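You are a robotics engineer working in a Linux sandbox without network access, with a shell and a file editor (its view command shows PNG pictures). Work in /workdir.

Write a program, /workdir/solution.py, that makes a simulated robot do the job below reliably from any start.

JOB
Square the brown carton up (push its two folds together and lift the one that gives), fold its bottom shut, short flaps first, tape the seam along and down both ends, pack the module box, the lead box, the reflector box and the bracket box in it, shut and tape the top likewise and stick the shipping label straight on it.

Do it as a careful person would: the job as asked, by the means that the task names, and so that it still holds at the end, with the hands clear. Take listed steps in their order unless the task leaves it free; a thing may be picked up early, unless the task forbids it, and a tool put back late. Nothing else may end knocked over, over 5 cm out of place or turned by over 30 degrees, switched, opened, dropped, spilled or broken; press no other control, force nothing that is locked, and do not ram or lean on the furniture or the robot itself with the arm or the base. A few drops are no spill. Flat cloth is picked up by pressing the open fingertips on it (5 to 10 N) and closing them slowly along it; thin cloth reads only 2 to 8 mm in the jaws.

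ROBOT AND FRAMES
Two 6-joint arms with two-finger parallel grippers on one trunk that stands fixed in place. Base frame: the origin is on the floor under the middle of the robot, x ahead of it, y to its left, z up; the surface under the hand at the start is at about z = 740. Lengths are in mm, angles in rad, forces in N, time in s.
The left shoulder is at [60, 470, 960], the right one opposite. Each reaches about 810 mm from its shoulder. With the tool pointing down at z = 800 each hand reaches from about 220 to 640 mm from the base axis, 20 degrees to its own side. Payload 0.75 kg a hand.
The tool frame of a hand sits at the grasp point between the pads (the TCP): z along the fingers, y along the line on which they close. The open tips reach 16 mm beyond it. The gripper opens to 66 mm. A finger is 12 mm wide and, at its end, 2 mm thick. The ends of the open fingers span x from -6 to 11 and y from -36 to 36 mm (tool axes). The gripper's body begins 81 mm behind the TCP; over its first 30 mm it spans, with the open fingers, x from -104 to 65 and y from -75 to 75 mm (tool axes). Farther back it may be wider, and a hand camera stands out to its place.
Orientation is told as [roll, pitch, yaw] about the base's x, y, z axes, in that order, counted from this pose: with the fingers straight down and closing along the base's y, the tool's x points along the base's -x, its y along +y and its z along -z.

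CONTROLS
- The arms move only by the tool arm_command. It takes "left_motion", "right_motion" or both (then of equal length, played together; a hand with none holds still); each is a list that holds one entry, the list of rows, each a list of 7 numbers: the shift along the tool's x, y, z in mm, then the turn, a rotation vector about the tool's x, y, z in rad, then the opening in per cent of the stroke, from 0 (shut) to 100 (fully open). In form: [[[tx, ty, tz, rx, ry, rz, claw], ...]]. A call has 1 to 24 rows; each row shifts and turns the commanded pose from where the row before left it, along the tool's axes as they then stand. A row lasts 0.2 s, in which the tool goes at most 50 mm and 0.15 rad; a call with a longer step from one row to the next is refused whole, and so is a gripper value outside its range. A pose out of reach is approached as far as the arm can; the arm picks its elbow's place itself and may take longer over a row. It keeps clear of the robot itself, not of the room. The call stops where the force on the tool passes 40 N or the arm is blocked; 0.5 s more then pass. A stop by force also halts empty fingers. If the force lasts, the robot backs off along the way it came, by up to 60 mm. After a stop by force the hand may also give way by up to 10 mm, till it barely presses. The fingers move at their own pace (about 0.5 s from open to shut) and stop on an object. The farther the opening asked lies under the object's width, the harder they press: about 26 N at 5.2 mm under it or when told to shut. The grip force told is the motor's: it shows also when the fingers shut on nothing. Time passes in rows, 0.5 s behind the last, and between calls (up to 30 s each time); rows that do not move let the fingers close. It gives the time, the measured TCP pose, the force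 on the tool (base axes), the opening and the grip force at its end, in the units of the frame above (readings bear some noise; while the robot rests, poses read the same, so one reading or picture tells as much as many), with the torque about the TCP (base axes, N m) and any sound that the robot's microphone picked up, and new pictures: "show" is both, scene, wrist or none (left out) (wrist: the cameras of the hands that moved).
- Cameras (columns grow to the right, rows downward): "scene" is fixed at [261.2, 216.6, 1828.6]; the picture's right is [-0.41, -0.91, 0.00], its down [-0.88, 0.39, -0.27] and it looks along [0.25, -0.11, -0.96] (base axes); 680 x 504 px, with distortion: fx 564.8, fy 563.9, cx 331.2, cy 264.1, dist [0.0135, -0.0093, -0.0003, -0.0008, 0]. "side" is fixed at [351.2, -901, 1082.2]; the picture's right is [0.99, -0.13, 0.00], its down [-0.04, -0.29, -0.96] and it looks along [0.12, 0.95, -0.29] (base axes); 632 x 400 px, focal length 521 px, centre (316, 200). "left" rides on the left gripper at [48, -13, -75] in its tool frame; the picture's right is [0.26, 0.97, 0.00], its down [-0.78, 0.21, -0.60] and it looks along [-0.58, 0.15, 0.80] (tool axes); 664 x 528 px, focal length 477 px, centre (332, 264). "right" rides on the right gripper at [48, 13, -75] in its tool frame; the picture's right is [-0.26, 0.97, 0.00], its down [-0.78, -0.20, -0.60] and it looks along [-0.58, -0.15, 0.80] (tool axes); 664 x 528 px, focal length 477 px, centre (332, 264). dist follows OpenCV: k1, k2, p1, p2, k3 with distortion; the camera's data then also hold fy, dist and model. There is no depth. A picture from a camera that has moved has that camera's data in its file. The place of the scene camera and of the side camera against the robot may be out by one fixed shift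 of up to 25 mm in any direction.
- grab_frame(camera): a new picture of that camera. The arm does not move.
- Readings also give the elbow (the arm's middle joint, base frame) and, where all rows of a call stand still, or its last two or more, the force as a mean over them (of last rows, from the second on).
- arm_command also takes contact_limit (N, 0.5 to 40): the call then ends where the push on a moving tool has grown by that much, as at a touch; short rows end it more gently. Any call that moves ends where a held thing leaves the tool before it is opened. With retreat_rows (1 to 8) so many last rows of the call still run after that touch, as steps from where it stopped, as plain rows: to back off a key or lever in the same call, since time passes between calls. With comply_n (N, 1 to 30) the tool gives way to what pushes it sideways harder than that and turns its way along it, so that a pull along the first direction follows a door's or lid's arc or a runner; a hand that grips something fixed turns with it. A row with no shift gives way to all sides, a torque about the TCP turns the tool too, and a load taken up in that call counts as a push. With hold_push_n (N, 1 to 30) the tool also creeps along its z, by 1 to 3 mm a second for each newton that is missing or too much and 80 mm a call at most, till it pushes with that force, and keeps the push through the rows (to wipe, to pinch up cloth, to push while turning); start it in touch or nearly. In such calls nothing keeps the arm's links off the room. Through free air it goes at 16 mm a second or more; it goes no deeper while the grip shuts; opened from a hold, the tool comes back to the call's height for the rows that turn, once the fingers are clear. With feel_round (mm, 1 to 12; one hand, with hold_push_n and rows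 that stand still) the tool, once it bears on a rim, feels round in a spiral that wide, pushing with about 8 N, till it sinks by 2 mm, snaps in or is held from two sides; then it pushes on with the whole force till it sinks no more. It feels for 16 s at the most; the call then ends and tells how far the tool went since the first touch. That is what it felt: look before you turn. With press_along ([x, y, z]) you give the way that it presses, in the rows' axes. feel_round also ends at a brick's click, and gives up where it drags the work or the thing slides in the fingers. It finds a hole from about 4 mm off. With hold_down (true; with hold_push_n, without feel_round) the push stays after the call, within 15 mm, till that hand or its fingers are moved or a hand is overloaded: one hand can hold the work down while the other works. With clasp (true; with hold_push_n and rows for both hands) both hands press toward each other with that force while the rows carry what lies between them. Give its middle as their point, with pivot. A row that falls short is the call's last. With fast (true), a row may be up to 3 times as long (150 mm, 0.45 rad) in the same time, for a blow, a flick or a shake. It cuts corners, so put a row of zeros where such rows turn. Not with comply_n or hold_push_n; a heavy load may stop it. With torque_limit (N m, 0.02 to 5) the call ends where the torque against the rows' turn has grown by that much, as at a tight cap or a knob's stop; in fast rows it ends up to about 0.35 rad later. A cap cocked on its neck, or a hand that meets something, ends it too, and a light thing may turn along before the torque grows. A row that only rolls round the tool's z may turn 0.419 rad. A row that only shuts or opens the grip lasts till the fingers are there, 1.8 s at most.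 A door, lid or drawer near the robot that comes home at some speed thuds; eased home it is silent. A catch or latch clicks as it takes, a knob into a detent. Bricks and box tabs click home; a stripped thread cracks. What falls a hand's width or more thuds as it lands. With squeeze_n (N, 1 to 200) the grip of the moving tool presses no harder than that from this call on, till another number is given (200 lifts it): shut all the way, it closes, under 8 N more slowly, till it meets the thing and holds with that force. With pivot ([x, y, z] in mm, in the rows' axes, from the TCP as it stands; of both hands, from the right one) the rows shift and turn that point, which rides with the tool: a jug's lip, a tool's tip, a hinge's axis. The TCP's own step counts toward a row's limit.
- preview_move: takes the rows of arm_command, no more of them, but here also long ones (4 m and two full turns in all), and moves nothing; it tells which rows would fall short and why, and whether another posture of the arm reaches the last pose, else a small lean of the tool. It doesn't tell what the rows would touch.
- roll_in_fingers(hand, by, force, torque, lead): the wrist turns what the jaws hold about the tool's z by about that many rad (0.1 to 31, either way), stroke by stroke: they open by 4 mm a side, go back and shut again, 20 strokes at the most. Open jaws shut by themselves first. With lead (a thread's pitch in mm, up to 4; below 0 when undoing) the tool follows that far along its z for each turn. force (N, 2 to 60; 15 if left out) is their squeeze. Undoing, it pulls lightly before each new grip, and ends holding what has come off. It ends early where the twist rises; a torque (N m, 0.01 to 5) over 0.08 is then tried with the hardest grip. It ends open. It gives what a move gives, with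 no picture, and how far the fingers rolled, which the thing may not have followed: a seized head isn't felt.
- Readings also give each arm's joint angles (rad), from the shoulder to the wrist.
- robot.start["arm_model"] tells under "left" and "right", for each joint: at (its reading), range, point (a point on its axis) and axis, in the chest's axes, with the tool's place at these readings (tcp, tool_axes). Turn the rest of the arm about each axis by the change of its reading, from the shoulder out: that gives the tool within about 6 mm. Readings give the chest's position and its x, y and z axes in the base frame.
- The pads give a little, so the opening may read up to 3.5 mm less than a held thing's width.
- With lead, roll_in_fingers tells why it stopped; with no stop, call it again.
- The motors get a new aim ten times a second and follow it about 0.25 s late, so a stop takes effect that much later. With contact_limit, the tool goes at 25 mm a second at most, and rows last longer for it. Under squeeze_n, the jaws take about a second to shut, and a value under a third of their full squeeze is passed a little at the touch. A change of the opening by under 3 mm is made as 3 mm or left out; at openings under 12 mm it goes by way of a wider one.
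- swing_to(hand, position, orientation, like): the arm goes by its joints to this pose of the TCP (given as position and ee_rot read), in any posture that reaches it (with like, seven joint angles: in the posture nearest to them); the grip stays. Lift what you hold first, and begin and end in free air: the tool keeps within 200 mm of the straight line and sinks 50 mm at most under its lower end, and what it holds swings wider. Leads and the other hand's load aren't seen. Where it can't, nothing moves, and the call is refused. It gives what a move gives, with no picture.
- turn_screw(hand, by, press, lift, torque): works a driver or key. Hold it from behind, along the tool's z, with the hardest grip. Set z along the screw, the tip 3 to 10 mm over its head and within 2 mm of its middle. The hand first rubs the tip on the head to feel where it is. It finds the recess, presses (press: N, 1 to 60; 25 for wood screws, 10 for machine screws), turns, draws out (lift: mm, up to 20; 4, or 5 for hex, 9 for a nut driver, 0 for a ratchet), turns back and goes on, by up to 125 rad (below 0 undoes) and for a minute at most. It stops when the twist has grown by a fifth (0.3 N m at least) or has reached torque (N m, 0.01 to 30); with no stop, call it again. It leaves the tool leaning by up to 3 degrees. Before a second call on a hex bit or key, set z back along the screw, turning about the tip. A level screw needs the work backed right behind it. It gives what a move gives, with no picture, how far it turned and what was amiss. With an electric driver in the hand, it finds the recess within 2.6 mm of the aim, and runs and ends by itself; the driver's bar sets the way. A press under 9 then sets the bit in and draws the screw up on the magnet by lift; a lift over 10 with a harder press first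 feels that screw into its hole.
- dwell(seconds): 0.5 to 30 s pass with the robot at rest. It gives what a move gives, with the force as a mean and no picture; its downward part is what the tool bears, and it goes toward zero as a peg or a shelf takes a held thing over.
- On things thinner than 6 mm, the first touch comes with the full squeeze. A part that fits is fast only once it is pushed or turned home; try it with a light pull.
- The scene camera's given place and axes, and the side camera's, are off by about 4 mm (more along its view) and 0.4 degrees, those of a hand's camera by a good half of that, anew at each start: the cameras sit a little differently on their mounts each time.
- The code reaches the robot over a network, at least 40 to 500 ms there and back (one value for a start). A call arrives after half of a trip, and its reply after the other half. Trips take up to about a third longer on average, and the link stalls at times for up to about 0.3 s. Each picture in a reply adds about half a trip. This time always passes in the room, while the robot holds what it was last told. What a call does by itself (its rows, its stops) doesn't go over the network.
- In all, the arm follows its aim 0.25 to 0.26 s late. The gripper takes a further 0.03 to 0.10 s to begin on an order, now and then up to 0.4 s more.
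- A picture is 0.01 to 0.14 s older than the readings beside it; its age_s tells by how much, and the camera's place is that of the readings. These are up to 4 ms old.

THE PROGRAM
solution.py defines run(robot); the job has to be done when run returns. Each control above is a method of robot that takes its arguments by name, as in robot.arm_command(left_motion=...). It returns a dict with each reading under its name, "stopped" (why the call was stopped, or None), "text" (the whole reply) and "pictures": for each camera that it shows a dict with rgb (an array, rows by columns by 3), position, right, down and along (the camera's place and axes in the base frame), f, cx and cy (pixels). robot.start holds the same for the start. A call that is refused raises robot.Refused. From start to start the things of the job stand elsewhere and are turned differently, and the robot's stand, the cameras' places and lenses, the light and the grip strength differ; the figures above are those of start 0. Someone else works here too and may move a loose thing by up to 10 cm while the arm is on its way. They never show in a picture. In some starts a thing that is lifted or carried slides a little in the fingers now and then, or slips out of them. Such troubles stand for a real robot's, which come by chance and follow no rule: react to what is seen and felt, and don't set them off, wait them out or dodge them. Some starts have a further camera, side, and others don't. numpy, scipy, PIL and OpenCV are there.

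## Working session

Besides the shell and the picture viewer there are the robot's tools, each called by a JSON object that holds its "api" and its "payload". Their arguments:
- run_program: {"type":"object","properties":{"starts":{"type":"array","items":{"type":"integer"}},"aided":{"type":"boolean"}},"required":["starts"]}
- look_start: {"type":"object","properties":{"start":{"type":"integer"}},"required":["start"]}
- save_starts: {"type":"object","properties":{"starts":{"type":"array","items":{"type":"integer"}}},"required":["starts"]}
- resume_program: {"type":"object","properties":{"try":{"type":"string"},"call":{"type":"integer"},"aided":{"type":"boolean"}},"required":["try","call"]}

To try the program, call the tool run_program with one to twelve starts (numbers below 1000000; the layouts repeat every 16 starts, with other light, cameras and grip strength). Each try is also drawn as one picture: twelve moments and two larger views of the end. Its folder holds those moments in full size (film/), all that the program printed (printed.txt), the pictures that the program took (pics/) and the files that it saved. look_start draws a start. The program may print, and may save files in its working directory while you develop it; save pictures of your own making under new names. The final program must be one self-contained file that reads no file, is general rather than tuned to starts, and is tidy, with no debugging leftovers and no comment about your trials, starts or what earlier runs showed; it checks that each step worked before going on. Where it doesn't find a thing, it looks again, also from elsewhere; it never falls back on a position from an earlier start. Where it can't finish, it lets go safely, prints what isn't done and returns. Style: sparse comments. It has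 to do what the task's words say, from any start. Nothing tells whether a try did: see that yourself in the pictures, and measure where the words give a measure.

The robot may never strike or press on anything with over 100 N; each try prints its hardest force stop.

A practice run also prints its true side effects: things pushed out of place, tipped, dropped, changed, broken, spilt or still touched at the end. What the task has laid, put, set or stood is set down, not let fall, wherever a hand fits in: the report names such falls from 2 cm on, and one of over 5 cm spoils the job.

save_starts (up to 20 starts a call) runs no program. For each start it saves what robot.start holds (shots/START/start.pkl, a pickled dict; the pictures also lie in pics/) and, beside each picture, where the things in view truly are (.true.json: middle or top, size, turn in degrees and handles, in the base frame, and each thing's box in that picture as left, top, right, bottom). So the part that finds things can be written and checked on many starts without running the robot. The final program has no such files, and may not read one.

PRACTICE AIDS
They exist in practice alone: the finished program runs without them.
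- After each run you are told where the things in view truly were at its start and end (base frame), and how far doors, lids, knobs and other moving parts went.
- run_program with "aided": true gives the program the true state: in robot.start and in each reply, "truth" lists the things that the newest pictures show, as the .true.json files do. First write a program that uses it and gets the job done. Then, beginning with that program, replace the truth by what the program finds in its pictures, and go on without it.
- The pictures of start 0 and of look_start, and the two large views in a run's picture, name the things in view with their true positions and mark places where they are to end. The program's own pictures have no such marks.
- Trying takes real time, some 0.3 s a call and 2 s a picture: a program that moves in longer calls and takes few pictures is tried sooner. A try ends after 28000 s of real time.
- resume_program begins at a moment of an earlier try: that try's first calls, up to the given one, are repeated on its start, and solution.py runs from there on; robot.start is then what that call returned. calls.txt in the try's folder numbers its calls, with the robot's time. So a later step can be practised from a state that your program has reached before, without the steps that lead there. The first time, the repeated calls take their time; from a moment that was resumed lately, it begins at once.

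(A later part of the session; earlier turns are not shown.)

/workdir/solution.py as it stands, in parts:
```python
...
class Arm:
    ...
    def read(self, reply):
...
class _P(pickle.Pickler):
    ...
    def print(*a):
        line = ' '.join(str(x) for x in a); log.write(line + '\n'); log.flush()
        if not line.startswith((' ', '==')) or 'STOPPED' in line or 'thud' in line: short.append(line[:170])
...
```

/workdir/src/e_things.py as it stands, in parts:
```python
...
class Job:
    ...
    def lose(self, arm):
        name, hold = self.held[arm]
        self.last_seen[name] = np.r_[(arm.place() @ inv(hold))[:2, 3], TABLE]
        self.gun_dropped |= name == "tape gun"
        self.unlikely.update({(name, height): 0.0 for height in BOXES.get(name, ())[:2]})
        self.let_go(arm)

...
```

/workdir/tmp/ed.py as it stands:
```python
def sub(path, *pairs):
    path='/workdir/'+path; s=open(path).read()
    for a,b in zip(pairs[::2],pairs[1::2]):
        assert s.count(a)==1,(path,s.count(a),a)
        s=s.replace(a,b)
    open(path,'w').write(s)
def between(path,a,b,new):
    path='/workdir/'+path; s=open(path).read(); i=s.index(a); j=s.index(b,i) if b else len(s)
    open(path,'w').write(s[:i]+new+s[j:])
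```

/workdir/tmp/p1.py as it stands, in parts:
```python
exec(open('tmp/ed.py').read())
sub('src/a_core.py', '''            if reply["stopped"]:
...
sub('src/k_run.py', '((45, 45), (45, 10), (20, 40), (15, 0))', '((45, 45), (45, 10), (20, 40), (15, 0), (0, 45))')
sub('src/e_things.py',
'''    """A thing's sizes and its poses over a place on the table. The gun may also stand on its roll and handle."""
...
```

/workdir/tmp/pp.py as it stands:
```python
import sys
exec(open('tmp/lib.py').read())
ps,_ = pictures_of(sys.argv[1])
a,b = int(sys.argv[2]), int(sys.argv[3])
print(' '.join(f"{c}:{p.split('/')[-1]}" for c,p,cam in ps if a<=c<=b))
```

```bash
cd /workdir && cat src/j_label.py; cat build.sh
```

```text
# ---------------------------------------------------------------- the label

LABEL_END = LABEL[0] / 2
PINCH = vec(13 - LABEL_END, 0, 0)
DROOP = rad(11)
DABS = [(s, 0) for s in (30, 49, 12, -5, -22, -37, -51)] + [(s * way, 27 * way) for way in (1, -1) for s in range(-50, 51, 20)]


def pinching(up, tilt):
    return lower_finger(0, 90 - tilt, up, 0)[0]


def plan_peel(job, carton):
    """The left hand's way onto the label's free end and off the feeder with it, and its hold on the label."""
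    label, options = job.places["label"], []
    for up in (1, -1):
        for turn in (0, 20, -20):
            for tilt in (14, 20, 26):
                spots = [((-45, 0, 12), tilt), ((-25, 0, 0), tilt), ((0, 0, 0), tilt), ((0, 0, 12), tilt + 4),
                         ((4, 0, 40), 32), ((-10, 0, 100), 32)]
                poses = [label @ tip_at(PINCH + d, rot_z(rad(turn)) @ pinching(up, t)) for d, t in spots]
                held = label @ pose(PINCH, rot_z(rad(turn)) @ rot_y(rad(tilt)) @ rot_z(-rad(turn)) @ rot_y(DROOP)) @ pose(-PINCH)
                options.append((tilt / 20 + abs(turn) / 10, poses, (poses, inv(held) @ poses[2])))
    return choose(job.rig.left, options, np.vstack([BODY, finger_points(26)]), job.solids("label") + [carton.bulk(), TOP], 12)


def laying(spot, hold):
    """The left hand's way down with the label: the far end touches first and the hand swings about it."""
    first = spot @ pose((LABEL_END, 0, 0), rot_y(rad(26) + DROOP)) @ pose((-LABEL_END, 0, 0)) @ hold
    reach = LABEL_END - PINCH[0] - 2
    arc = [spot[:3, :3] @ (reach * vec(-np.cos(a), 0, np.sin(a))) for a in np.linspace(rad(26) + DROOP, rad(4), 12)]
    return [shifted(first, 40 * EZ)] + [shifted(first, point - arc[0]) for point in arc]


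def plan_press(job, spot, solids=()):
    options = []
    for azimuth in (130, 100, 160, 70):
        for tilt in (25, 35):
            for roll in (0, 180):
                R = stance(azimuth, tilt, roll)
                poses = [spot @ touch(vec(*point, 0), EZ, R) for point in DABS]
                poses.insert(0, shifted(poses[0], 50 * EZ))
                if not solids or room(poses[:2], SHUT_HAND, solids) > 18:
                    options.append((tilt / 40, poses, poses))
    return rate(job.rig.right, options, SHUT_HAND, job.solids("label"))


def plan_label(job, carton, hold):
    """On which half of the top the label goes, and both hands' ways there."""
    def plan(spot):
        way = laying(spot, hold)
        beside = Solid(carton.top() @ pose((0, 0, -55)), (2 * END, WIDTH + 6, 106))
        cost, _, posture = rate(job.rig.left, [(0, way + [shifted(way[-1], spot[:3, :3] @ (-50, 0, 30))], None)],
                                BODY, job.solids("label") + [beside, TOP], 15)
        more, *pressing = plan_press(job, spot, hand_solids(way[-1], 12))
        return cost + more, (cost + more, spot, posture, pressing)

    top = carton.facing_away().top()
    return cheapest(plan, [(0, top @ pose((0, y, 0), rot_z(yaw))) for y in (31, -31) for yaw in (0, np.pi)])


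def peel_label(job):
    rig, arm = job.rig, job.rig.left
    arrange(job, lambda carton: plan_label(job, carton, plan_peel(job, carton)[0][1])[0] / 2, (-40, -55, -25, -70))
    (poses, hold), posture = plan_peel(job, job.carton)
    job.go(arm, posture, 26)
    job.glance()
    rig.move(arm, poses[1], step=8)
    rig.settle(arm, within=1.0)
    rig.move(arm, poses[2], step=5)
    rig.grip(arm, 0)
    rig.move(arm, *poses[3:], step=4, turn=0.04)
    job.take_up(arm, "label", hold)
    job.loose.remove("label")


def sight_label(job, T):
    """The label's pose near T, shifted and turned in its own plane, or None."""
    view = job.rig.look()
    hands = [solid for arm in job.rig.arms for solid in arm_solids(arm)]
    hidden = view.shade(hands + board_plate(job.board))
    fit, share, x = best_fit(view, blobs(view.pale() & ~hidden, 300)[0], hidden,
                             lambda v: [Solid(T @ planar(*v, 0), LABEL)], [np.zeros(3)], (8, 8, 0.2))
    return T @ planar(*x, 0) if fit > 0.8 and share > 0.45 else None


def lay_label(job):
    rig = job.rig
    left, right = rig.arms
    hold = job.held[left][1]
    _, spot, posture, (pressing, press_posture) = plan_label(job, job.carton, hold)
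    job.go(left, posture)
    rig.settle(left)
    job.glance()
    seen = sight_label(job, left.place() @ inv(hold))
    if seen is None:
        job.let_go(left)
        job.loose.append("label")
        raise Failed("the label is not in the fingers")
    way = laying(spot, inv(seen) @ left.place())
    rig.move(left, *way[:2], step=6)
    rig.play({left: way[2:]})
    job.let_go(left)
    job.label = spot
    job.go(right, press_posture, 0)
    rig.move(right, shifted(pressing[1], 8 * EZ), step=12)
    rig.move(right, pressing[1], step=3)
    right.load = [(10 * EZ, TIP)]
    rig.play({right: [pressing[1]] * 2})
    lower = way[-1][:3, 1] * np.sign(way[-1][2, 1])
    rig.play({left: [shifted(way[-1], lower * opening / 2) for opening in (4, 8, 12, 12, 12)]}, {left: [12] * 5})
    rig.move(left, shifted(left.goal(), spot[:3, :3] @ (-22, 0, 1)), step=3)
    rig.move(left, shifted(left.goal(), spot[:3, :3] @ (-30, 0, 30)), step=8)
    lift_off(rig, right)


def press_label(job):
    rig, arm = job.rig, job.rig.right
    _, poses, posture = plan_press(job, job.label)
    job.go(arm, posture, 0)
    rig.move(arm, shifted(poses[1], 8 * EZ), step=12)
    dab = [(7, 0), (3, 0), (0, 9), (0, 9), (1, 0), (7, 0)]
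    rig.play({arm: [shifted(T, up * EZ) for T in poses[1:] for up, _ in dab]},
             loads={arm: [[(push * EZ, TIP)] for _ in DABS for _, push in dab]})
    lift_off(rig, arm)


def stick_label(job):
    left = job.rig.left
    job.survey(wanted=["label"] * ("label" in job.loose))
    if "label" in job.loose:
        peel_label(job)
    if left in job.held:
        lay_label(job)
    job.park(left)
    press_label(job)
    job.survey()
    top = job.carton.top()
    spots = [top @ pose((0, y, 0)) for y in (31, -31)]
    seen = [inv(top) @ T for T in (sight_label(job, spot) for spot in spots) if T is not None]
    check(seen and abs(wrap(heading(seen[0]), np.pi)) < rad(5), "the label does not lie straight on the carton")
#!/bin/bash
# usage: build.sh [extra dev file]
cd /workdir; cat src/[a-z]_*.py > solution.py
if [ -n "$1" ]; then cat src/dev.py "$@" >> solution.py; fi
python3 -m py_compile solution.py
```

```bash
cd /workdir && ./build.sh && cp -r src old/src_0325 && python3 - <<'EOF'
import ast,re
s=open('solution.py').read(); t=ast.parse(s)
names=[]
for n in ast.walk(t):
    if isinstance(n,(ast.FunctionDef,ast.ClassDef)): names.append(n.name)
for n in t.body:
    if isinstance(n,ast.Assign):
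        for x in ast.walk(n.targets[0]):
            if isinstance(x,ast.Name): names.append(x.id)
    if isinstance(n,(ast.Import,ast.ImportFrom)): names+= [a.asname or a.name for a in n.names]
for n in ast.walk(t):
    if isinstance(n,ast.Attribute) and isinstance(n.ctx,ast.Store): names.append(n.attr)
print([n for n in set(names) if len(re.findall(r'\b'+n+r'\b',s))<2])
for f in ast.walk(t):
    if isinstance(f,ast.FunctionDef):
        st={x.id for x in ast.walk(f) if isinstance(x,ast.Name) and isinstance(x.ctx,ast.Store)}|{a.arg for a in f.args.args}
        ld={x.id for x in ast.walk(f) if isinstance(x,ast.Name) and isinstance(x.ctx,ast.Load)}
        if st-ld-{'_','self'}: print(f.name, st-ld-{'_','self'})
print(len(s.splitlines()), max(map(len,s.splitlines())), 'open(' in s, 'truth' in s)
EOF
```

```text
[]
check_grip {'hold'}
3150 148 False False
```

```bash
cd /workdir && python3 - <<'EOF'
exec(open('tmp/ed.py').read())
sub('src/e_things.py','''        name, hold = self.held[arm]
        if arm.width < 12:''','''        name = self.held[arm][0]
        if arm.width < 12:''')
EOF
./build.sh && rm -rf old/src_0325 && cp -r src old/src_0325 && tail -5 solution.py
```

```text
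                attempt(job, *step)
        except Exception:
            print("Not done:", ", ".join(name for name, _ in STEPS[n:]))
            break
    stand_back(job)
```

{"api": "run_program", "payload": {"starts": [159,160,161,162,163,164,165,166,167,168,169,170]}}

```text
start 159: the program ran to its end; ended at 1913 s after 863 calls; force stops 0; side effects: none; picture: runs/129_start159/film.png
truly, at the start (base frame, mm): brown carton middle [449.0, 54.0, 742.0], turned -92.0 degrees; module box middle [278.0, 418.0, 758.0], turned -91.0 degrees; brown carton inside top [404.0, 56.0, 818.0], turned -92.0 degrees; lead box middle [460.0, 279.0, 755.0], turned -127.0 degrees; reflector box middle [390.0, 435.0, 751.0], turned -119.0 degrees; bracket box middle [369.0, -460.0, 756.0], turned -141.0 degrees; shipping label middle [600.0, 267.0, 815.0], turned -97.0 degrees; brown carton back bottom flap middle [354.0, -92.0, 751.0], turned to 0.0 degrees (shut 90.0, open 0.0); brown carton back wall middle [443.0, -96.0, 751.0], turned to 178.0 degrees (shut 90.0, open 0.0); brown carton front bottom flap middle [360.0, 57.0, 742.0], turned to 0.0 degrees (shut 90.0, open 0.0); brown carton left bottom flap middle [365.0, 92.0, 748.0], turned to 0.0 degrees (shut 90.0, open 0.0); label feeder middle [626.0, 264.0, 777.0], turned -97.0 degrees; brown carton back top flap middle [531.0, -99.0, 751.0], turned to 0.0 degrees (shut 90.0, open 0.0); brown carton left wall middle [450.0, 89.0, 748.0], turned to 2.0 degrees (shut 90.0, open 0.0); brown carton left top flap middle [535.0, 86.0, 748.0], turned to 0.0 degrees (shut 90.0, open 0.0); brown carton front top flap middle [537.0, 50.0, 742.0], turned to 0.0 degrees (shut 90.0, open 0.0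)
truly, at the end (base frame, mm): brown carton middle [359.0, -66.0, 792.0], turned 139.0 degrees; module box middle [443.0, 22.0, 765.0], turned -41.0 degrees; brown carton inside top [409.0, -8.0, 748.0], turned 139.0 degrees; lead box middle [386.0, -34.0, 758.0], turned -131.0 degrees; reflector box middle [390.0, -26.0, 784.0], turned -132.0 degrees; bracket box middle [393.0, -33.0, 811.0], turned 49.0 degrees; shipping label middle [428.0, 15.0, 845.0], turned -130.0 degrees
truly, parts that move: brown carton back bottom flap turns from 90 (shut) to 0 (open) degrees: 0 at the start, -8.1 to 90.3 on the way, 90 at the end; brown carton back wall turns from 90 (shut) to 0 (open) degrees: 178 at the start, 53.3 to 178 on the way, 90.1 at the end; brown carton front bottom flap turns from 90 (shut) to 0 (open) degrees: 0 at the start, -1 to 90.3 on the way, 90 at the end; brown carton left bottom flap turns from 90 (shut) to 0 (open) degrees: 0 at the start, 0 to 139.2 on the way, 89.7 at the end; brown carton back top flap turns from 90 (shut) to 0 (open) degrees: 0 at the start, -97.5 to 90.3 on the way, 90.3 at the end; brown carton left wall turns from 90 (shut) to 0 (open) degrees: 2 at the start, 2 to 126.7 on the way, 89.9 at the end; brown carton left top flap turns from 90 (shut) to 0 (open) degrees: 0 at the start, 0 to 136.7 on the way, 90 at the end; brown carton front top flap turns from 90 (shut) to 0 (open) degrees: 0 at the start, -99.9 to 90.3 on the way, 90.1 at the end
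pack: stopped in row 5 (left hand): the held thing left the tool; the commanded pose is now the measured one
pack: stopped in row 6 (left hand): the held thing left the tool; the commanded pose is now the measured one
pack: stopped in row 7 (left hand): the held thing left the tool; the commanded pose is now the measured one

start 160: the program ran to its end; ended at 1884 s after 814 calls; force stops 0; side effects: none; picture: runs/129_start160/film.png
truly, at the start (base frame, mm): brown carton middle [414.0, 85.0, 742.0], turned -65.0 degrees; module box middle [348.0, 312.0, 758.0], turned -66.0 degrees; brown carton inside top [374.0, 66.0, 818.0], turned -65.0 degrees; lead box middle [496.0, 306.0, 755.0], turned 88.0 degrees; reflector box middle [594.0, 490.0, 751.0], turned -179.0 degrees; bracket box middle [415.0, -430.0, 756.0], turned 11.0 degrees; shipping label middle [661.0, 228.0, 815.0], turned -91.0 degrees; brown carton back bottom flap middle [398.0, -89.0, 751.0], turned to 0.0 degrees (shut 90.0, open 0.0); brown carton front bottom flap middle [334.0, 47.0, 742.0], turned to 0.0 degrees (shut 90.0, open 0.0); brown carton left bottom flap middle [322.0, 80.0, 748.0], turned to 0.0 degrees (shut 90.0, open 0.0); brown carton right bottom flap middle [416.0, -119.0, 744.0], turned to -0.0 degrees (shut 90.0, open 0.0); brown carton back wall middle [478.0, -51.0, 751.0], turned to 178.0 degrees (shut 90.0, open 0.0); brown carton left wall middle [399.0, 116.0, 748.0], turned to 2.0 degrees (shut 90.0, open 0.0); brown carton left top flap middle [476.0, 153.0, 748.0], turned to 0.0 degrees (shut 90.0, open 0.0); red tape gun middle [470.0, -245.0, 769.0], turned 14.0 degrees; brown carton back top flap middle [558.0, -13.0, 751.0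], turned to 0.0 degrees (shut 90.0, open 0.0)
truly, at the end (base frame, mm): brown carton middle [362.0, -65.0, 792.0], turned 141.0 degrees; module box middle [441.0, 29.0, 765.0], turned -38.0 degrees; brown carton inside top [410.0, -5.0, 748.0], turned 141.0 degrees; lead box middle [387.0, -28.0, 758.0], turned 51.0 degrees; reflector box middle [388.0, -27.0, 784.0], turned -129.0 degrees; bracket box middle [389.0, -30.0, 811.0], turned -129.0 degrees; shipping label middle [431.0, 19.0, 845.0], turned -129.0 degrees
truly, parts that move: brown carton back bottom flap turns from 90 (shut) to 0 (open) degrees: 0 at the start, -7.2 to 90.3 on the way, 90 at the end; brown carton front bottom flap turns from 90 (shut) to 0 (open) degrees: 0 at the start, -0.2 to 90.3 on the way, 90 at the end; brown carton left bottom flap turns from 90 (shut) to 0 (open) degrees: 0 at the start, 0 to 141.2 on the way, 89.7 at the end; brown carton right bottom flap turns from 90 (shut) to 0 (open) degrees: -0 at the start, -0 to 139.8 on the way, 89.7 at the end; brown carton back wall turns from 90 (shut) to 0 (open) degrees: 178 at the start, 53.5 to 178 on the way, 90 at the end; brown carton left wall turns from 90 (shut) to 0 (open) degrees: 2 at the start, 2 to 126.5 on the way, 90 at the end; brown carton left top flap turns from 90 (shut) to 0 (open) degrees: 0 at the start, -0.6 to 136.7 on the way, 90 at the end; brown carton back top flap turns from 90 (shut) to 0 (open) degrees: 0 at the start, -100.1 to 90.3 on the way, 90.3 at the end

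start 161: the program ran to its end; ended at 1902 s after 756 calls; force stops 0; side effects: none; picture: runs/129_start161/film.png
truly, at the start (base frame, mm): brown carton middle [475.0, 155.0, 742.0], turned -90.0 degrees; module box middle [365.0, 415.0, 758.0], turned -88.0 degrees; brown carton inside top [430.0, 155.0, 818.0], turned -90.0 degrees; lead box middle [509.0, 433.0, 755.0], turned -116.0 degrees; reflector box middle [497.0, 560.0, 751.0], turned -174.0 degrees; bracket box middle [362.0, -408.0, 756.0], turned 43.0 degrees; shipping label middle [605.0, 370.0, 815.0], turned -90.0 degrees; brown carton back bottom flap middle [386.0, 5.0, 751.0], turned to 0.0 degrees (shut 90.0, open 0.0); brown carton right bottom flap middle [390.0, -30.0, 744.0], turned to -0.0 degrees (shut 90.0, open 0.0); brown carton back wall middle [475.0, 5.0, 751.0], turned to 178.0 degrees (shut 90.0, open 0.0); brown carton front bottom flap middle [386.0, 155.0, 742.0], turned to 0.0 degrees (shut 90.0, open 0.0); brown carton left bottom flap middle [390.0, 190.0, 748.0], turned to 0.0 degrees (shut 90.0, open 0.0); brown carton back top flap middle [564.0, 5.0, 751.0], turned to 0.0 degrees (shut 90.0, open 0.0); brown carton left wall middle [475.0, 190.0, 748.0], turned to 2.0 degrees (shut 90.0, open 0.0); red tape gun middle [504.0, -210.0, 769.0], turned 0.0 degrees; brown carton front top flap middle [564.0, 155.0, 742.0], turned to 0.0 degrees (shut 90.0, open 0.0)
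truly, at the end (base frame, mm): brown carton middle [347.0, -67.0, 792.0], turned 140.0 degrees; module box middle [427.0, 26.0, 765.0], turned -40.0 degrees; brown carton inside top [397.0, -8.0, 748.0], turned 140.0 degrees; lead box middle [374.0, -30.0, 758.0], turned -130.0 degrees; reflector box middle [376.0, -30.0, 784.0], turned -129.0 degrees; bracket box middle [375.0, -31.0, 811.0], turned -129.0 degrees; shipping label middle [415.0, 14.0, 845.0], turned -131.0 degrees
truly, parts that move: brown carton back bottom flap turns from 90 (shut) to 0 (open) degrees: 0 at the start, -7.7 to 90.3 on the way, 90 at the end; brown carton right bottom flap turns from 90 (shut) to 0 (open) degrees: -0 at the start, -0 to 141.5 on the way, 89.7 at the end; brown carton back wall turns from 90 (shut) to 0 (open) degrees: 178 at the start, 56.2 to 178 on the way, 90.1 at the end; brown carton front bottom flap turns from 90 (shut) to 0 (open) degrees: 0 at the start, -0.1 to 90.3 on the way, 90 at the end; brown carton left bottom flap turns from 90 (shut) to 0 (open) degrees: 0 at the start, 0 to 140.6 on the way, 89.7 at the end; brown carton back top flap turns from 90 (shut) to 0 (open) degrees: 0 at the start, -98.9 to 90.3 on the way, 90.3 at the end; brown carton left wall turns from 90 (shut) to 0 (open) degrees: 2 at the start, 2 to 123.8 on the way, 89.9 at the end; brown carton front top flap turns from 90 (shut) to 0 (open) degrees: 0 at the start, -100.8 to 90.3 on the way, 90.1 at the end

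start 162: the program ran to its end; ended at 1789 s after 744 calls; force stops 0; side effects: none; picture: runs/129_start162/film.png
truly, at the start (base frame, mm): brown carton middle [434.0, 128.0, 742.0], turned -108.0 degrees; module box middle [380.0, 539.0, 758.0], turned 88.0 degrees; brown carton inside top [391.0, 141.0, 818.0], turned -108.0 degrees; lead box middle [351.0, 355.0, 755.0], turned -70.0 degrees; reflector box middle [652.0, 462.0, 751.0], turned 18.0 degrees; bracket box middle [300.0, -324.0, 756.0], turned 22.0 degrees; shipping label middle [594.0, 327.0, 815.0], turned -119.0 degrees; brown carton back bottom flap middle [304.0, 12.0, 751.0], turned to 0.0 degrees (shut 90.0, open 0.0); brown carton back wall middle [388.0, -15.0, 751.0], turned to 178.0 degrees (shut 90.0, open 0.0); brown carton front bottom flap middle [349.0, 155.0, 742.0], turned to 0.0 degrees (shut 90.0, open 0.0); brown carton left bottom flap middle [364.0, 187.0, 748.0], turned to 0.0 degrees (shut 90.0, open 0.0); brown carton back top flap middle [473.0, -42.0, 751.0], turned to 0.0 degrees (shut 90.0, open 0.0); brown carton left wall middle [445.0, 161.0, 748.0], turned to 2.0 degrees (shut 90.0, open 0.0); brown carton front top flap middle [519.0, 101.0, 742.0], turned to 0.0 degrees (shut 90.0, open 0.0); brown carton left top flap middle [526.0, 136.0, 748.0], turned to 0.0 degrees (shut 90.0, open 0.0); red tape gun middle [517.0, -214.0, 769.0], turned 2.0 degrees
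truly, at the end (base frame, mm): brown carton middle [346.0, -78.0, 792.0], turned 150.0 degrees; module box middle [406.0, 26.0, 765.0], turned 152.0 degrees; brown carton inside top [384.0, -12.0, 748.0], turned 150.0 degrees; lead box middle [366.0, -41.0, 758.0], turned -121.0 degrees; reflector box middle [367.0, -36.0, 784.0], turned -121.0 degrees; bracket box middle [369.0, -41.0, 811.0], turned 60.0 degrees; shipping label middle [401.0, 16.0, 845.0], turned -121.0 degrees
truly, parts that move: brown carton back bottom flap turns from 90 (shut) to 0 (open) degrees: 0 at the start, -7.6 to 90.3 on the way, 90 at the end; brown carton back wall turns from 90 (shut) to 0 (open) degrees: 178 at the start, 54.7 to 178 on the way, 90.1 at the end; brown carton front bottom flap turns from 90 (shut) to 0 (open) degrees: 0 at the start, -0.9 to 90.3 on the way, 90 at the end; brown carton left bottom flap turns from 90 (shut) to 0 (open) degrees: 0 at the start, 0 to 140.4 on the way, 89.7 at the end; brown carton back top flap turns from 90 (shut) to 0 (open) degrees: 0 at the start, -99.5 to 90.3 on the way, 90.3 at the end; brown carton left wall turns from 90 (shut) to 0 (open) degrees: 2 at the start, 2 to 125.3 on the way, 89.9 at the end; brown carton front top flap turns from 90 (shut) to 0 (open) degrees: 0 at the start, -100.1 to 90.3 on the way, 90.2 at the end; brown carton left top flap turns from 90 (shut) to 0 (open) degrees: 0 at the start, -0.6 to 136.7 on the way, 90 at the end

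start 163: the program ran to its end; ended at 1855 s after 796 calls; force stops 0; side effects: none; picture: runs/129_start163/film.png
truly, at the start (base frame, mm): brown carton middle [389.0, 115.0, 742.0], turned -110.0 degrees; module box middle [260.0, 458.0, 758.0], turned 68.0 degrees; brown carton inside top [347.0, 130.0, 818.0], turned -110.0 degrees; lead box middle [380.0, 381.0, 755.0], turned -32.0 degrees; reflector box middle [376.0, 489.0, 751.0], turned -90.0 degrees; bracket box middle [369.0, -329.0, 756.0], turned 10.0 degrees; shipping label middle [555.0, 377.0, 815.0], turned -107.0 degrees; brown carton back bottom flap middle [255.0, 4.0, 751.0], turned to 0.0 degrees (shut 90.0, open 0.0); brown carton back wall middle [339.0, -26.0, 751.0], turned to 178.0 degrees (shut 90.0, open 0.0); brown carton right bottom flap middle [247.0, -31.0, 744.0], turned to -0.0 degrees (shut 90.0, open 0.0); brown carton back top flap middle [423.0, -56.0, 751.0], turned to 0.0 degrees (shut 90.0, open 0.0); brown carton front bottom flap middle [306.0, 145.0, 742.0], turned to 0.0 degrees (shut 90.0, open 0.0); brown carton left bottom flap middle [321.0, 177.0, 748.0], turned to 0.0 degrees (shut 90.0, open 0.0); brown carton left wall middle [401.0, 148.0, 748.0], turned to 2.0 degrees (shut 90.0, open 0.0); brown carton front top flap middle [473.0, 85.0, 742.0], turned to 0.0 degrees (shut 90.0, open 0.0); brown carton left top flap middle [481.0, 119.0, 748.0], turned to 0.0 degrees (shut 90.0, open 0.0)
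truly, at the end (base frame, mm): brown carton middle [330.0, -51.0, 792.0], turned 149.0 degrees; module box middle [390.0, 55.0, 765.0], turned 150.0 degrees; brown carton inside top [370.0, 14.0, 748.0], turned 149.0 degrees; lead box middle [349.0, -13.0, 758.0], turned -121.0 degrees; reflector box middle [352.0, -10.0, 784.0], turned -121.0 degrees; bracket box middle [353.0, -10.0, 811.0], turned -121.0 degrees; shipping label middle [383.0, 41.0, 845.0], turned -122.0 degrees
truly, parts that move: brown carton back bottom flap turns from 90 (shut) to 0 (open) degrees: 0 at the start, -7.5 to 90.3 on the way, 90 at the end; brown carton back wall turns from 90 (shut) to 0 (open) degrees: 178 at the start, 54.8 to 178 on the way, 90.2 at the end; brown carton right bottom flap turns from 90 (shut) to 0 (open) degrees: -0 at the start, -0 to 140.2 on the way, 89.7 at the end; brown carton back top flap turns from 90 (shut) to 0 (open) degrees: 0 at the start, -97.9 to 90.3 on the way, 90.3 at the end; brown carton front bottom flap turns from 90 (shut) to 0 (open) degrees: 0 at the start, -0.2 to 90.3 on the way, 90 at the end; brown carton left bottom flap turns from 90 (shut) to 0 (open) degrees: 0 at the start, 0 to 140.4 on the way, 89.7 at the end; brown carton left wall turns from 90 (shut) to 0 (open) degrees: 2 at the start, 2 to 125.2 on the way, 89.8 at the end; brown carton front top flap turns from 90 (shut) to 0 (open) degrees: 0 at the start, -100.4 to 90.3 on the way, 90.1 at the end

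start 164: the program ran to its end; ended at 1928 s after 824 calls; force stops 0; side effects: none; picture: runs/129_start164/film.png
truly, at the start (base frame, mm): brown carton middle [475.0, 105.0, 742.0], turned -90.0 degrees; module box middle [410.0, 472.0, 758.0], turned 82.0 degrees; brown carton inside top [430.0, 105.0, 818.0], turned -90.0 degrees; lead box middle [669.0, 140.0, 755.0], turned 77.0 degrees; reflector box middle [529.0, 462.0, 751.0], turned 18.0 degrees; bracket box middle [380.0, -439.0, 756.0], turned 107.0 degrees; shipping label middle [605.0, 320.0, 815.0], turned -90.0 degrees; brown carton back bottom flap middle [386.0, -45.0, 751.0], turned to 0.0 degrees (shut 90.0, open 0.0); brown carton back wall middle [475.0, -45.0, 751.0], turned to 178.0 degrees (shut 90.0, open 0.0); brown carton front bottom flap middle [386.0, 105.0, 742.0], turned to 0.0 degrees (shut 90.0, open 0.0); brown carton back top flap middle [564.0, -45.0, 751.0], turned to 0.0 degrees (shut 90.0, open 0.0); brown carton left bottom flap middle [390.0, 140.0, 748.0], turned to 0.0 degrees (shut 90.0, open 0.0); red tape gun middle [504.0, -260.0, 769.0], turned 0.0 degrees; brown carton left wall middle [475.0, 140.0, 748.0], turned to 2.0 degrees (shut 90.0, open 0.0); label feeder middle [631.0, 320.0, 777.0], turned -90.0 degrees; brown carton front top flap middle [564.0, 105.0, 742.0], turned to 0.0 degrees (shut 90.0, open 0.0)
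truly, at the end (base frame, mm): brown carton middle [344.0, -65.0, 792.0], turned 141.0 degrees; module box middle [424.0, 26.0, 765.0], turned -40.0 degrees; brown carton inside top [393.0, -6.0, 748.0], turned 141.0 degrees; lead box middle [370.0, -32.0, 758.0], turned 51.0 degrees; reflector box middle [375.0, -24.0, 784.0], turned 50.0 degrees; bracket box middle [374.0, -30.0, 811.0], turned 51.0 degrees; shipping label middle [413.0, 19.0, 845.0], turned -130.0 degrees
truly, parts that move: brown carton back bottom flap turns from 90 (shut) to 0 (open) degrees: 0 at the start, -7.6 to 90.6 on the way, 90 at the end; brown carton back wall turns from 90 (shut) to 0 (open) degrees: 178 at the start, 53.5 to 178 on the way, 90.1 at the end; brown carton front bottom flap turns from 90 (shut) to 0 (open) degrees: 0 at the start, -0.6 to 90.6 on the way, 90 at the end; brown carton back top flap turns from 90 (shut) to 0 (open) degrees: 0 at the start, -97.8 to 90.3 on the way, 90.3 at the end; brown carton left bottom flap turns from 90 (shut) to 0 (open) degrees: 0 at the start, 0 to 139.9 on the way, 89.7 at the end; brown carton left wall turns from 90 (shut) to 0 (open) degrees: 2 at the start, 2 to 126.5 on the way, 89.9 at the end; brown carton front top flap turns from 90 (shut) to 0 (open) degrees: 0 at the start, -101.6 to 90.3 on the way, 90.2 at the end; brown carton left top flap turns from 90 (shut) to 0 (open) degrees: 0 at the start, -0.8 to 136.7 on the way, 90 at the end

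start 165: the program ran to its end; ended at 279 s after 164 calls; force stops 0; side effects: none; picture: runs/129_start165/film.png
truly, at the start (base frame, mm): brown carton middle [397.0, 156.0, 742.0], turned -86.0 degrees; module box middle [350.0, 440.0, 758.0], turned -79.0 degrees; brown carton inside top [352.0, 153.0, 818.0], turned -86.0 degrees; lead box middle [591.0, 152.0, 755.0], turned 21.0 degrees; reflector box middle [460.0, 347.0, 751.0], turned 139.0 degrees; bracket box middle [334.0, -355.0, 756.0], turned 131.0 degrees; shipping label middle [569.0, 412.0, 815.0], turned -98.0 degrees; brown carton back bottom flap middle [318.0, 1.0, 751.0], turned to 0.0 degrees (shut 90.0, open 0.0); brown carton back wall middle [407.0, 7.0, 751.0], turned to 178.0 degrees (shut 90.0, open 0.0); brown carton front bottom flap middle [308.0, 151.0, 742.0], turned to 0.0 degrees (shut 90.0, open 0.0); brown carton left bottom flap middle [310.0, 186.0, 748.0], turned to 0.0 degrees (shut 90.0, open 0.0); brown carton back top flap middle [495.0, 13.0, 751.0], turned to 0.0 degrees (shut 90.0, open 0.0); brown carton left wall middle [395.0, 191.0, 748.0], turned to 2.0 degrees (shut 90.0, open 0.0); brown carton front top flap middle [485.0, 162.0, 742.0], turned to 0.0 degrees (shut 90.0, open 0.0); brown carton left top flap middle [479.0, 197.0, 748.0], turned to 0.0 degrees (shut 90.0, open 0.0); red tape gun middle [492.0, -162.0, 769.0], turned 10.0 degrees
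truly, at the end (base frame, mm): brown carton middle [499.0, 247.0, 742.0], turned -101.0 degrees; module box middle [350.0, 440.0, 758.0], turned -79.0 degrees; brown carton inside top [455.0, 256.0, 818.0], turned -101.0 degrees; lead box middle [453.0, 606.0, 755.0], turned 66.0 degrees; reflector box middle [477.0, 396.0, 751.0], turned 168.0 degrees; bracket box middle [334.0, -355.0, 756.0], turned 131.0 degrees; shipping label middle [569.0, 412.0, 815.0], turned -98.0 degrees
truly, parts that move: brown carton back bottom flap turns from 90 (shut) to 0 (open) degrees: 0 at the start, -0.8 to 0 on the way, -0.8 at the end; brown carton back wall turns from 90 (shut) to 0 (open) degrees: 178 at the start, 102.8 to 178 on the way, 157.8 at the end; brown carton front bottom flap turns from 90 (shut) to 0 (open) degrees: 0 at the start, -2.3 to 0.7 on the way, 0.7 at the end; brown carton left bottom flap turns from 90 (shut) to 0 (open) degrees: 0 at the start, 0 to 0 on the way, 0 at the end; brown carton back top flap turns from 90 (shut) to 0 (open) degrees: 0 at the start, 0 to 0 on the way, 0 at the end; brown carton left wall turns from 90 (shut) to 0 (open) degrees: 2 at the start, 2 to 77.2 on the way, 22.2 at the end; brown carton front top flap turns from 90 (shut) to 0 (open) degrees: 0 at the start, 0 to 0.9 on the way, 0.9 at the end; brown carton left top flap turns from 90 (shut) to 0 (open) degrees: 0 at the start, 0 to 0 on the way, 0 at the end
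open flat: the carton has fallen flat again
open flat: the left hand finds no way to get there
open flat: the left hand finds no way to get there
open flat: the left hand finds no way to get there
Not done: squaring the carton, shutting the bottom, taping the bottom, packing, shutting the top, taping the top, labelling, putting the tape gun back

start 166: the program ran to its end; ended at 1901 s after 797 calls; force stops 0; side effects: none; picture: runs/129_start166/film.png
truly, at the start (base frame, mm): brown carton middle [312.0, 40.0, 742.0], turned -87.0 degrees; module box middle [263.0, 326.0, 758.0], turned -69.0 degrees; brown carton inside top [267.0, 38.0, 818.0], turned -87.0 degrees; lead box middle [422.0, 255.0, 755.0], turned 1.0 degrees; reflector box middle [386.0, 406.0, 751.0], turned -109.0 degrees; bracket box middle [359.0, -483.0, 756.0], turned 117.0 degrees; shipping label middle [520.0, 287.0, 815.0], turned -82.0 degrees; label feeder middle [546.0, 290.0, 777.0], turned -82.0 degrees; brown carton back wall middle [320.0, -110.0, 751.0], turned to 178.0 degrees (shut 90.0, open 0.0); brown carton back bottom flap middle [232.0, -115.0, 751.0], turned to 0.0 degrees (shut 90.0, open 0.0); brown carton left wall middle [310.0, 75.0, 748.0], turned to 2.0 degrees (shut 90.0, open 0.0); brown carton front bottom flap middle [223.0, 35.0, 742.0], turned to 0.0 degrees (shut 90.0, open 0.0); brown carton left bottom flap middle [225.0, 70.0, 748.0], turned to 0.0 degrees (shut 90.0, open 0.0); brown carton back top flap middle [409.0, -105.0, 751.0], turned to 0.0 degrees (shut 90.0, open 0.0); brown carton front top flap middle [401.0, 45.0, 742.0], turned to 0.0 degrees (shut 90.0, open 0.0); brown carton left top flap middle [395.0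, 80.0, 748.0], turned to 0.0 degrees (shut 90.0, open 0.0)
truly, at the end (base frame, mm): brown carton middle [355.0, -67.0, 792.0], turned 140.0 degrees; module box middle [433.0, 27.0, 765.0], turned -40.0 degrees; brown carton inside top [404.0, -8.0, 748.0], turned 140.0 degrees; lead box middle [381.0, -34.0, 758.0], turned -130.0 degrees; reflector box middle [383.0, -29.0, 784.0], turned -130.0 degrees; bracket box middle [381.0, -31.0, 811.0], turned 50.0 degrees; shipping label middle [424.0, 18.0, 845.0], turned -130.0 degrees
truly, parts that move: brown carton back wall turns from 90 (shut) to 0 (open) degrees: 178 at the start, 55.3 to 178 on the way, 90 at the end; brown carton back bottom flap turns from 90 (shut) to 0 (open) degrees: 0 at the start, -7.6 to 90.3 on the way, 90 at the end; brown carton left wall turns from 90 (shut) to 0 (open) degrees: 2 at the start, 2 to 124.7 on the way, 90 at the end; brown carton front bottom flap turns from 90 (shut) to 0 (open) degrees: 0 at the start, -1 to 90.3 on the way, 90 at the end; brown carton left bottom flap turns from 90 (shut) to 0 (open) degrees: 0 at the start, 0 to 140.5 on the way, 89.7 at the end; brown carton back top flap turns from 90 (shut) to 0 (open) degrees: 0 at the start, -98.2 to 90.3 on the way, 90.3 at the end; brown carton front top flap turns from 90 (shut) to 0 (open) degrees: 0 at the start, -101.1 to 90.3 on the way, 90.1 at the end; brown carton left top flap turns from 90 (shut) to 0 (open) degrees: 0 at the start, -0.4 to 136.8 on the way, 90 at the end

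start 167: the program ran to its end; ended at 1870 s after 830 calls; force stops 0; side effects: none; picture: runs/129_start167/film.png
truly, at the start (base frame, mm): brown carton middle [390.0, 10.0, 742.0], turned -75.0 degrees; module box middle [347.0, 305.0, 758.0], turned -90.0 degrees; brown carton inside top [347.0, -2.0, 818.0], turned -75.0 degrees; lead box middle [455.0, 212.0, 755.0], turned -175.0 degrees; reflector box middle [412.0, 448.0, 751.0], turned 27.0 degrees; bracket box middle [306.0, -480.0, 756.0], turned -87.0 degrees; shipping label middle [574.0, 325.0, 815.0], turned -119.0 degrees; brown carton back bottom flap middle [344.0, -158.0, 751.0], turned to 0.0 degrees (shut 90.0, open 0.0); brown carton back wall middle [429.0, -135.0, 751.0], turned to 178.0 degrees (shut 90.0, open 0.0); brown carton right bottom flap middle [357.0, -191.0, 744.0], turned to -0.0 degrees (shut 90.0, open 0.0); brown carton front bottom flap middle [304.0, -14.0, 742.0], turned to 0.0 degrees (shut 90.0, open 0.0); brown carton left bottom flap middle [298.0, 21.0, 748.0], turned to 0.0 degrees (shut 90.0, open 0.0); brown carton right wall middle [439.0, -169.0, 744.0], turned to 2.0 degrees (shut 90.0, open 0.0); brown carton left wall middle [380.0, 44.0, 748.0], turned to 2.0 degrees (shut 90.0, open 0.0); brown carton back top flap middle [515.0, -111.0, 751.0], turned to 0.0 degrees (shut 90.0, open 0.0); brown carton front top flap middle [475.0, 33.0, 742.0], turned to 0.0 degrees (shut 90.0, open 0.0)
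truly, at the end (base frame, mm): brown carton middle [355.0, -62.0, 792.0], turned 140.0 degrees; module box middle [429.0, 34.0, 765.0], turned -39.0 degrees; brown carton inside top [405.0, -4.0, 748.0], turned 140.0 degrees; lead box middle [380.0, -28.0, 758.0], turned -131.0 degrees; reflector box middle [387.0, -22.0, 784.0], turned -130.0 degrees; bracket box middle [384.0, -28.0, 811.0], turned 50.0 degrees; shipping label middle [426.0, 18.0, 845.0], turned -130.0 degrees
truly, parts that move: brown carton back bottom flap turns from 90 (shut) to 0 (open) degrees: 0 at the start, -7.6 to 90.3 on the way, 90 at the end; brown carton back wall turns from 90 (shut) to 0 (open) degrees: 178 at the start, 53.9 to 178 on the way, 90 at the end; brown carton right bottom flap turns from 90 (shut) to 0 (open) degrees: -0 at the start, -0 to 140.4 on the way, 89.7 at the end; brown carton front bottom flap turns from 90 (shut) to 0 (open) degrees: 0 at the start, -0.5 to 90.3 on the way, 90 at the end; brown carton left bottom flap turns from 90 (shut) to 0 (open) degrees: 0 at the start, 0 to 140.1 on the way, 89.7 at the end; brown carton right wall turns from 90 (shut) to 0 (open) degrees: 2 at the start, 2 to 126.1 on the way, 90 at the end; brown carton left wall turns from 90 (shut) to 0 (open) degrees: 2 at the start, 2 to 126.1 on the way, 90 at the end; brown carton back top flap turns from 90 (shut) to 0 (open) degrees: 0 at the start, -98.7 to 90.3 on the way, 90.3 at the end

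start 168: the program ran to its end; ended at 2040 s after 886 calls; force stops 0; side effects: none; picture: runs/129_start168/film.png
truly, at the start (base frame, mm): brown carton middle [475.0, -45.0, 742.0], turned -90.0 degrees; module box middle [356.0, 291.0, 758.0], turned 65.0 degrees; brown carton inside top [430.0, -45.0, 818.0], turned -90.0 degrees; lead box middle [506.0, 115.0, 755.0], turned 91.0 degrees; reflector box middle [483.0, 235.0, 751.0], turned -49.0 degrees; bracket box middle [482.0, -531.0, 756.0], turned 168.0 degrees; shipping label middle [605.0, 170.0, 815.0], turned -90.0 degrees; brown carton back bottom flap middle [386.0, -195.0, 751.0], turned to 0.0 degrees (shut 90.0, open 0.0); brown carton left bottom flap middle [390.0, -10.0, 748.0], turned to 0.0 degrees (shut 90.0, open 0.0); brown carton right bottom flap middle [390.0, -230.0, 744.0], turned to -0.0 degrees (shut 90.0, open 0.0); brown carton front bottom flap middle [386.0, -45.0, 742.0], turned to 0.0 degrees (shut 90.0, open 0.0); brown carton back wall middle [475.0, -195.0, 751.0], turned to 178.0 degrees (shut 90.0, open 0.0); brown carton left wall middle [475.0, -10.0, 748.0], turned to 2.0 degrees (shut 90.0, open 0.0); brown carton right wall middle [475.0, -230.0, 744.0], turned to 2.0 degrees (shut 90.0, open 0.0); brown carton back top flap middle [564.0, -195.0, 751.0], turned to 0.0 degrees (shut 90.0, open 0.0); brown carton left top flap middle [560.0, -10.0, 748.0], turned to 0.0 degrees (shut 90.0, open 0.0)
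truly, at the end (base frame, mm): brown carton middle [346.0, -70.0, 792.0], turned 140.0 degrees; module box middle [423.0, 22.0, 765.0], turned -42.0 degrees; brown carton inside top [395.0, -11.0, 748.0], turned 140.0 degrees; lead box middle [371.0, -36.0, 758.0], turned 50.0 degrees; reflector box middle [370.0, -33.0, 784.0], turned -130.0 degrees; bracket box middle [376.0, -35.0, 811.0], turned 49.0 degrees; shipping label middle [413.0, 15.0, 845.0], turned -130.0 degrees
truly, parts that move: brown carton back bottom flap turns from 90 (shut) to 0 (open) degrees: 0 at the start, -7.1 to 90.3 on the way, 90 at the end; brown carton left bottom flap turns from 90 (shut) to 0 (open) degrees: 0 at the start, 0 to 140.4 on the way, 89.7 at the end; brown carton right bottom flap turns from 90 (shut) to 0 (open) degrees: -0 at the start, -0 to 140.9 on the way, 89.7 at the end; brown carton front bottom flap turns from 90 (shut) to 0 (open) degrees: 0 at the start, -1.2 to 90.3 on the way, 90 at the end; brown carton back wall turns from 90 (shut) to 0 (open) degrees: 178 at the start, 54 to 178 on the way, 90 at the end; brown carton left wall turns from 90 (shut) to 0 (open) degrees: 2 at the start, 2 to 126 on the way, 90 at the end; brown carton right wall turns from 90 (shut) to 0 (open) degrees: 2 at the start, 2 to 126 on the way, 90 at the end; brown carton back top flap turns from 90 (shut) to 0 (open) degrees: 0 at the start, -98.7 to 90.3 on the way, 90.3 at the end

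start 169: the program ran to its end; ended at 2127 s after 832 calls; force stops 0; side effects: none; picture: runs/129_start169/film.png
truly, at the start (base frame, mm): brown carton middle [430.0, 44.0, 742.0], turned -101.0 degrees; module box middle [310.0, 286.0, 758.0], turned 111.0 degrees; brown carton inside top [386.0, 52.0, 818.0], turned -101.0 degrees; lead box middle [417.0, 284.0, 755.0], turned -106.0 degrees; reflector box middle [403.0, 440.0, 751.0], turned -19.0 degrees; bracket box middle [435.0, -485.0, 756.0], turned 88.0 degrees; shipping label middle [600.0, 293.0, 815.0], turned -91.0 degrees; brown carton left bottom flap middle [352.0, 94.0, 748.0], turned to 0.0 degrees (shut 90.0, open 0.0); brown carton back bottom flap middle [315.0, -87.0, 751.0], turned to 0.0 degrees (shut 90.0, open 0.0); brown carton right bottom flap middle [312.0, -123.0, 744.0], turned to -0.0 degrees (shut 90.0, open 0.0); brown carton left wall middle [436.0, 78.0, 748.0], turned to 2.0 degrees (shut 90.0, open 0.0); brown carton back wall middle [402.0, -104.0, 751.0], turned to 178.0 degrees (shut 90.0, open 0.0); brown carton front bottom flap middle [342.0, 60.0, 742.0], turned to 0.0 degrees (shut 90.0, open 0.0); brown carton right wall middle [396.0, -138.0, 744.0], turned to 2.0 degrees (shut 90.0, open 0.0); label feeder middle [626.0, 292.0, 777.0], turned -91.0 degrees; brown carton left top flap middle [519.0, 63.0, 748.0], turned to 0.0 degrees (shut 90.0, open 0.0)
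truly, at the end (base frame, mm): brown carton middle [382.0, -53.0, 792.0], turned 143.0 degrees; module box middle [450.0, 50.0, 765.0], turned 143.0 degrees; brown carton inside top [428.0, 8.0, 748.0], turned 143.0 degrees; lead box middle [407.0, -16.0, 758.0], turned -127.0 degrees; reflector box middle [412.0, -9.0, 784.0], turned 55.0 degrees; bracket box middle [411.0, -14.0, 811.0], turned 54.0 degrees; shipping label middle [410.0, -16.0, 845.0], turned -126.0 degrees
truly, parts that move: brown carton left bottom flap turns from 90 (shut) to 0 (open) degrees: 0 at the start, 0 to 140.4 on the way, 89.7 at the end; brown carton back bottom flap turns from 90 (shut) to 0 (open) degrees: 0 at the start, -7.3 to 90.3 on the way, 90 at the end; brown carton right bottom flap turns from 90 (shut) to 0 (open) degrees: -0 at the start, -0 to 140.5 on the way, 89.7 at the end; brown carton left wall turns from 90 (shut) to 0 (open) degrees: 2 at the start, 2 to 124.1 on the way, 88.2 at the end; brown carton back wall turns from 90 (shut) to 0 (open) degrees: 178 at the start, 55.9 to 178 on the way, 91.8 at the end; brown carton front bottom flap turns from 90 (shut) to 0 (open) degrees: 0 at the start, -1.2 to 90.3 on the way, 90 at the end; brown carton right wall turns from 90 (shut) to 0 (open) degrees: 2 at the start, 2 to 124.1 on the way, 88.2 at the end; brown carton left top flap turns from 90 (shut) to 0 (open) degrees: 0 at the start, -0.3 to 136.8 on the way, 90 at the end

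start 170: the program ran to its end; ended at 2101 s after 831 calls; force stops 0; side effects: none; picture: runs/129_start170/film.png
truly, at the start (base frame, mm): brown carton middle [440.0, -4.0, 742.0], turned -77.0 degrees; module box middle [535.0, 323.0, 758.0], turned 170.0 degrees; brown carton inside top [397.0, -14.0, 818.0], turned -77.0 degrees; lead box middle [294.0, 340.0, 755.0], turned 82.0 degrees; reflector box middle [410.0, 229.0, 751.0], turned -180.0 degrees; bracket box middle [412.0, -549.0, 756.0], turned 47.0 degrees; shipping label middle [583.0, 154.0, 815.0], turned -86.0 degrees; brown carton back bottom flap middle [387.0, -170.0, 751.0], turned to 0.0 degrees (shut 90.0, open 0.0); brown carton front bottom flap middle [353.0, -24.0, 742.0], turned to 0.0 degrees (shut 90.0, open 0.0); brown carton left bottom flap middle [349.0, 11.0, 748.0], turned to 0.0 degrees (shut 90.0, open 0.0); brown carton right bottom flap middle [399.0, -204.0, 744.0], turned to -0.0 degrees (shut 90.0, open 0.0); brown carton back wall middle [474.0, -151.0, 751.0], turned to 178.0 degrees (shut 90.0, open 0.0); brown carton left wall middle [432.0, 30.0, 748.0], turned to 2.0 degrees (shut 90.0, open 0.0); brown carton back top flap middle [560.0, -131.0, 751.0], turned to 0.0 degrees (shut 90.0, open 0.0); brown carton left top flap middle [515.0, 49.0, 748.0], turned to 0.0 degrees (shut 90.0, open 0.0); brown carton front top flap middle [527.0, 15.0, 742.0], turned to 0.0 degrees (shut 90.0, open 0.0)
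truly, at the end (base frame, mm): brown carton middle [352.0, -66.0, 792.0], turned 141.0 degrees; module box middle [431.0, 27.0, 765.0], turned 141.0 degrees; brown carton inside top [400.0, -6.0, 748.0], turned 141.0 degrees; lead box middle [378.0, -33.0, 758.0], turned 50.0 degrees; reflector box middle [379.0, -25.0, 784.0], turned -129.0 degrees; bracket box middle [382.0, -28.0, 811.0], turned -129.0 degrees; shipping label middle [417.0, 17.0, 845.0], turned -129.0 degrees; sensor housing middle [425.0, 800.0, 751.0], turned -80.0 degrees; sensor housing middle [365.0, 875.0, 751.0], turned -96.0 degrees
truly, parts that move: brown carton back bottom flap turns from 90 (shut) to 0 (open) degrees: 0 at the start, -7.5 to 90.3 on the way, 90 at the end; brown carton front bottom flap turns from 90 (shut) to 0 (open) degrees: 0 at the start, -1 to 90.4 on the way, 90 at the end; brown carton left bottom flap turns from 90 (shut) to 0 (open) degrees: 0 at the start, 0 to 140.8 on the way, 89.7 at the end; brown carton right bottom flap turns from 90 (shut) to 0 (open) degrees: -0 at the start, -0 to 142 on the way, 89.7 at the end; brown carton back wall turns from 90 (shut) to 0 (open) degrees: 178 at the start, 56.4 to 178 on the way, 90.1 at the end; brown carton left wall turns from 90 (shut) to 0 (open) degrees: 2 at the start, 2 to 123.6 on the way, 89.9 at the end; brown carton back top flap turns from 90 (shut) to 0 (open) degrees: 0 at the start, -97.4 to 90.3 on the way, 90.3 at the end; brown carton left top flap turns from 90 (shut) to 0 (open) degrees: 0 at the start, -0.2 to 136.7 on the way, 90 at the end
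```

```bash
cd /workdir; python3 tmp/pp.py 129_start165 55 170; sed -n 95,150p runs/129_start165/calls.txt | tr '\n' ';'; ls runs/129_start165/film; python3 -c "
import cv2; print(cv2.imread('runs/129_start165/film.png').shape)"
```

```text
55:066_scene.png 56:067_scene.png 57:068_scene.png 58:069_scene.png 59:070_scene.png 63:075_left.png 68:081_left.png 81:097_scene.png 90:108_scene.png 105:125_left.png 113:135_scene.png 146:172_right.png 161:189_scene.png 162:190_scene.png 163:191_scene.png 164:192_scene.png
95 126.1 s arm_command;96 127.1 s arm_command;97 128.9 s arm_command;98 129.7 s arm_command;99 132.9 s arm_command;100 134.2 s arm_command;101 135.8 s arm_command;102 137.4 s arm_command;103 138.7 s swing_to;104 139.8 s dwell;105 139.9 s grab_frame;106 141.7 s arm_command;107 143.6 s swing_to;108 145.2 s arm_command;109 146.2 s swing_to;110 147.9 s swing_to;111 149.6 s swing_to;112 151.3 s swing_to;113 151.4 s grab_frame;114 153.5 s arm_command;115 154.7 s arm_command;116 155.5 s arm_command;117 156.3 s arm_command;118 157.3 s arm_command;119 158.7 s arm_command;120 159.5 s arm_command;121 160.4 s arm_command;122 161.2 s arm_command;123 163.1 s arm_command;124 164.2 s arm_command;125 165.3 s arm_command;126 166.5 s arm_command;127 167.3 s arm_command;128 168.1 s arm_command;129 168.9 s arm_command;130 169.7 s arm_command;131 170.5 s arm_command;132 171.3 s arm_command;133 172.2 s arm_command;134 172.9 s arm_command;135 173.8 s arm_command;136 174.6 s arm_command;137 175.4 s arm_command;138 176.2 s arm_command;139 177.0 s arm_command;140 177.8 s arm_command;141 178.6 s arm_command;142 179.4 s arm_command;143 182.0 s arm_command;144 184.6 s arm_command;145 187.7 s arm_command;146 187.8 s grab_frame;147 192.5 s arm_command;148 196.7 s arm_command;149 197.7 s arm_command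;150 200.9 s arm_command;00_0s.png
01_19s.png
02_39s.png
03_67s.png
04_74s.png
05_87s.png
06_106s.png
07_120s.png
08_150s.png
09_177s.png
10_217s.png
11_279s.png
(1000, 1280, 3)
```

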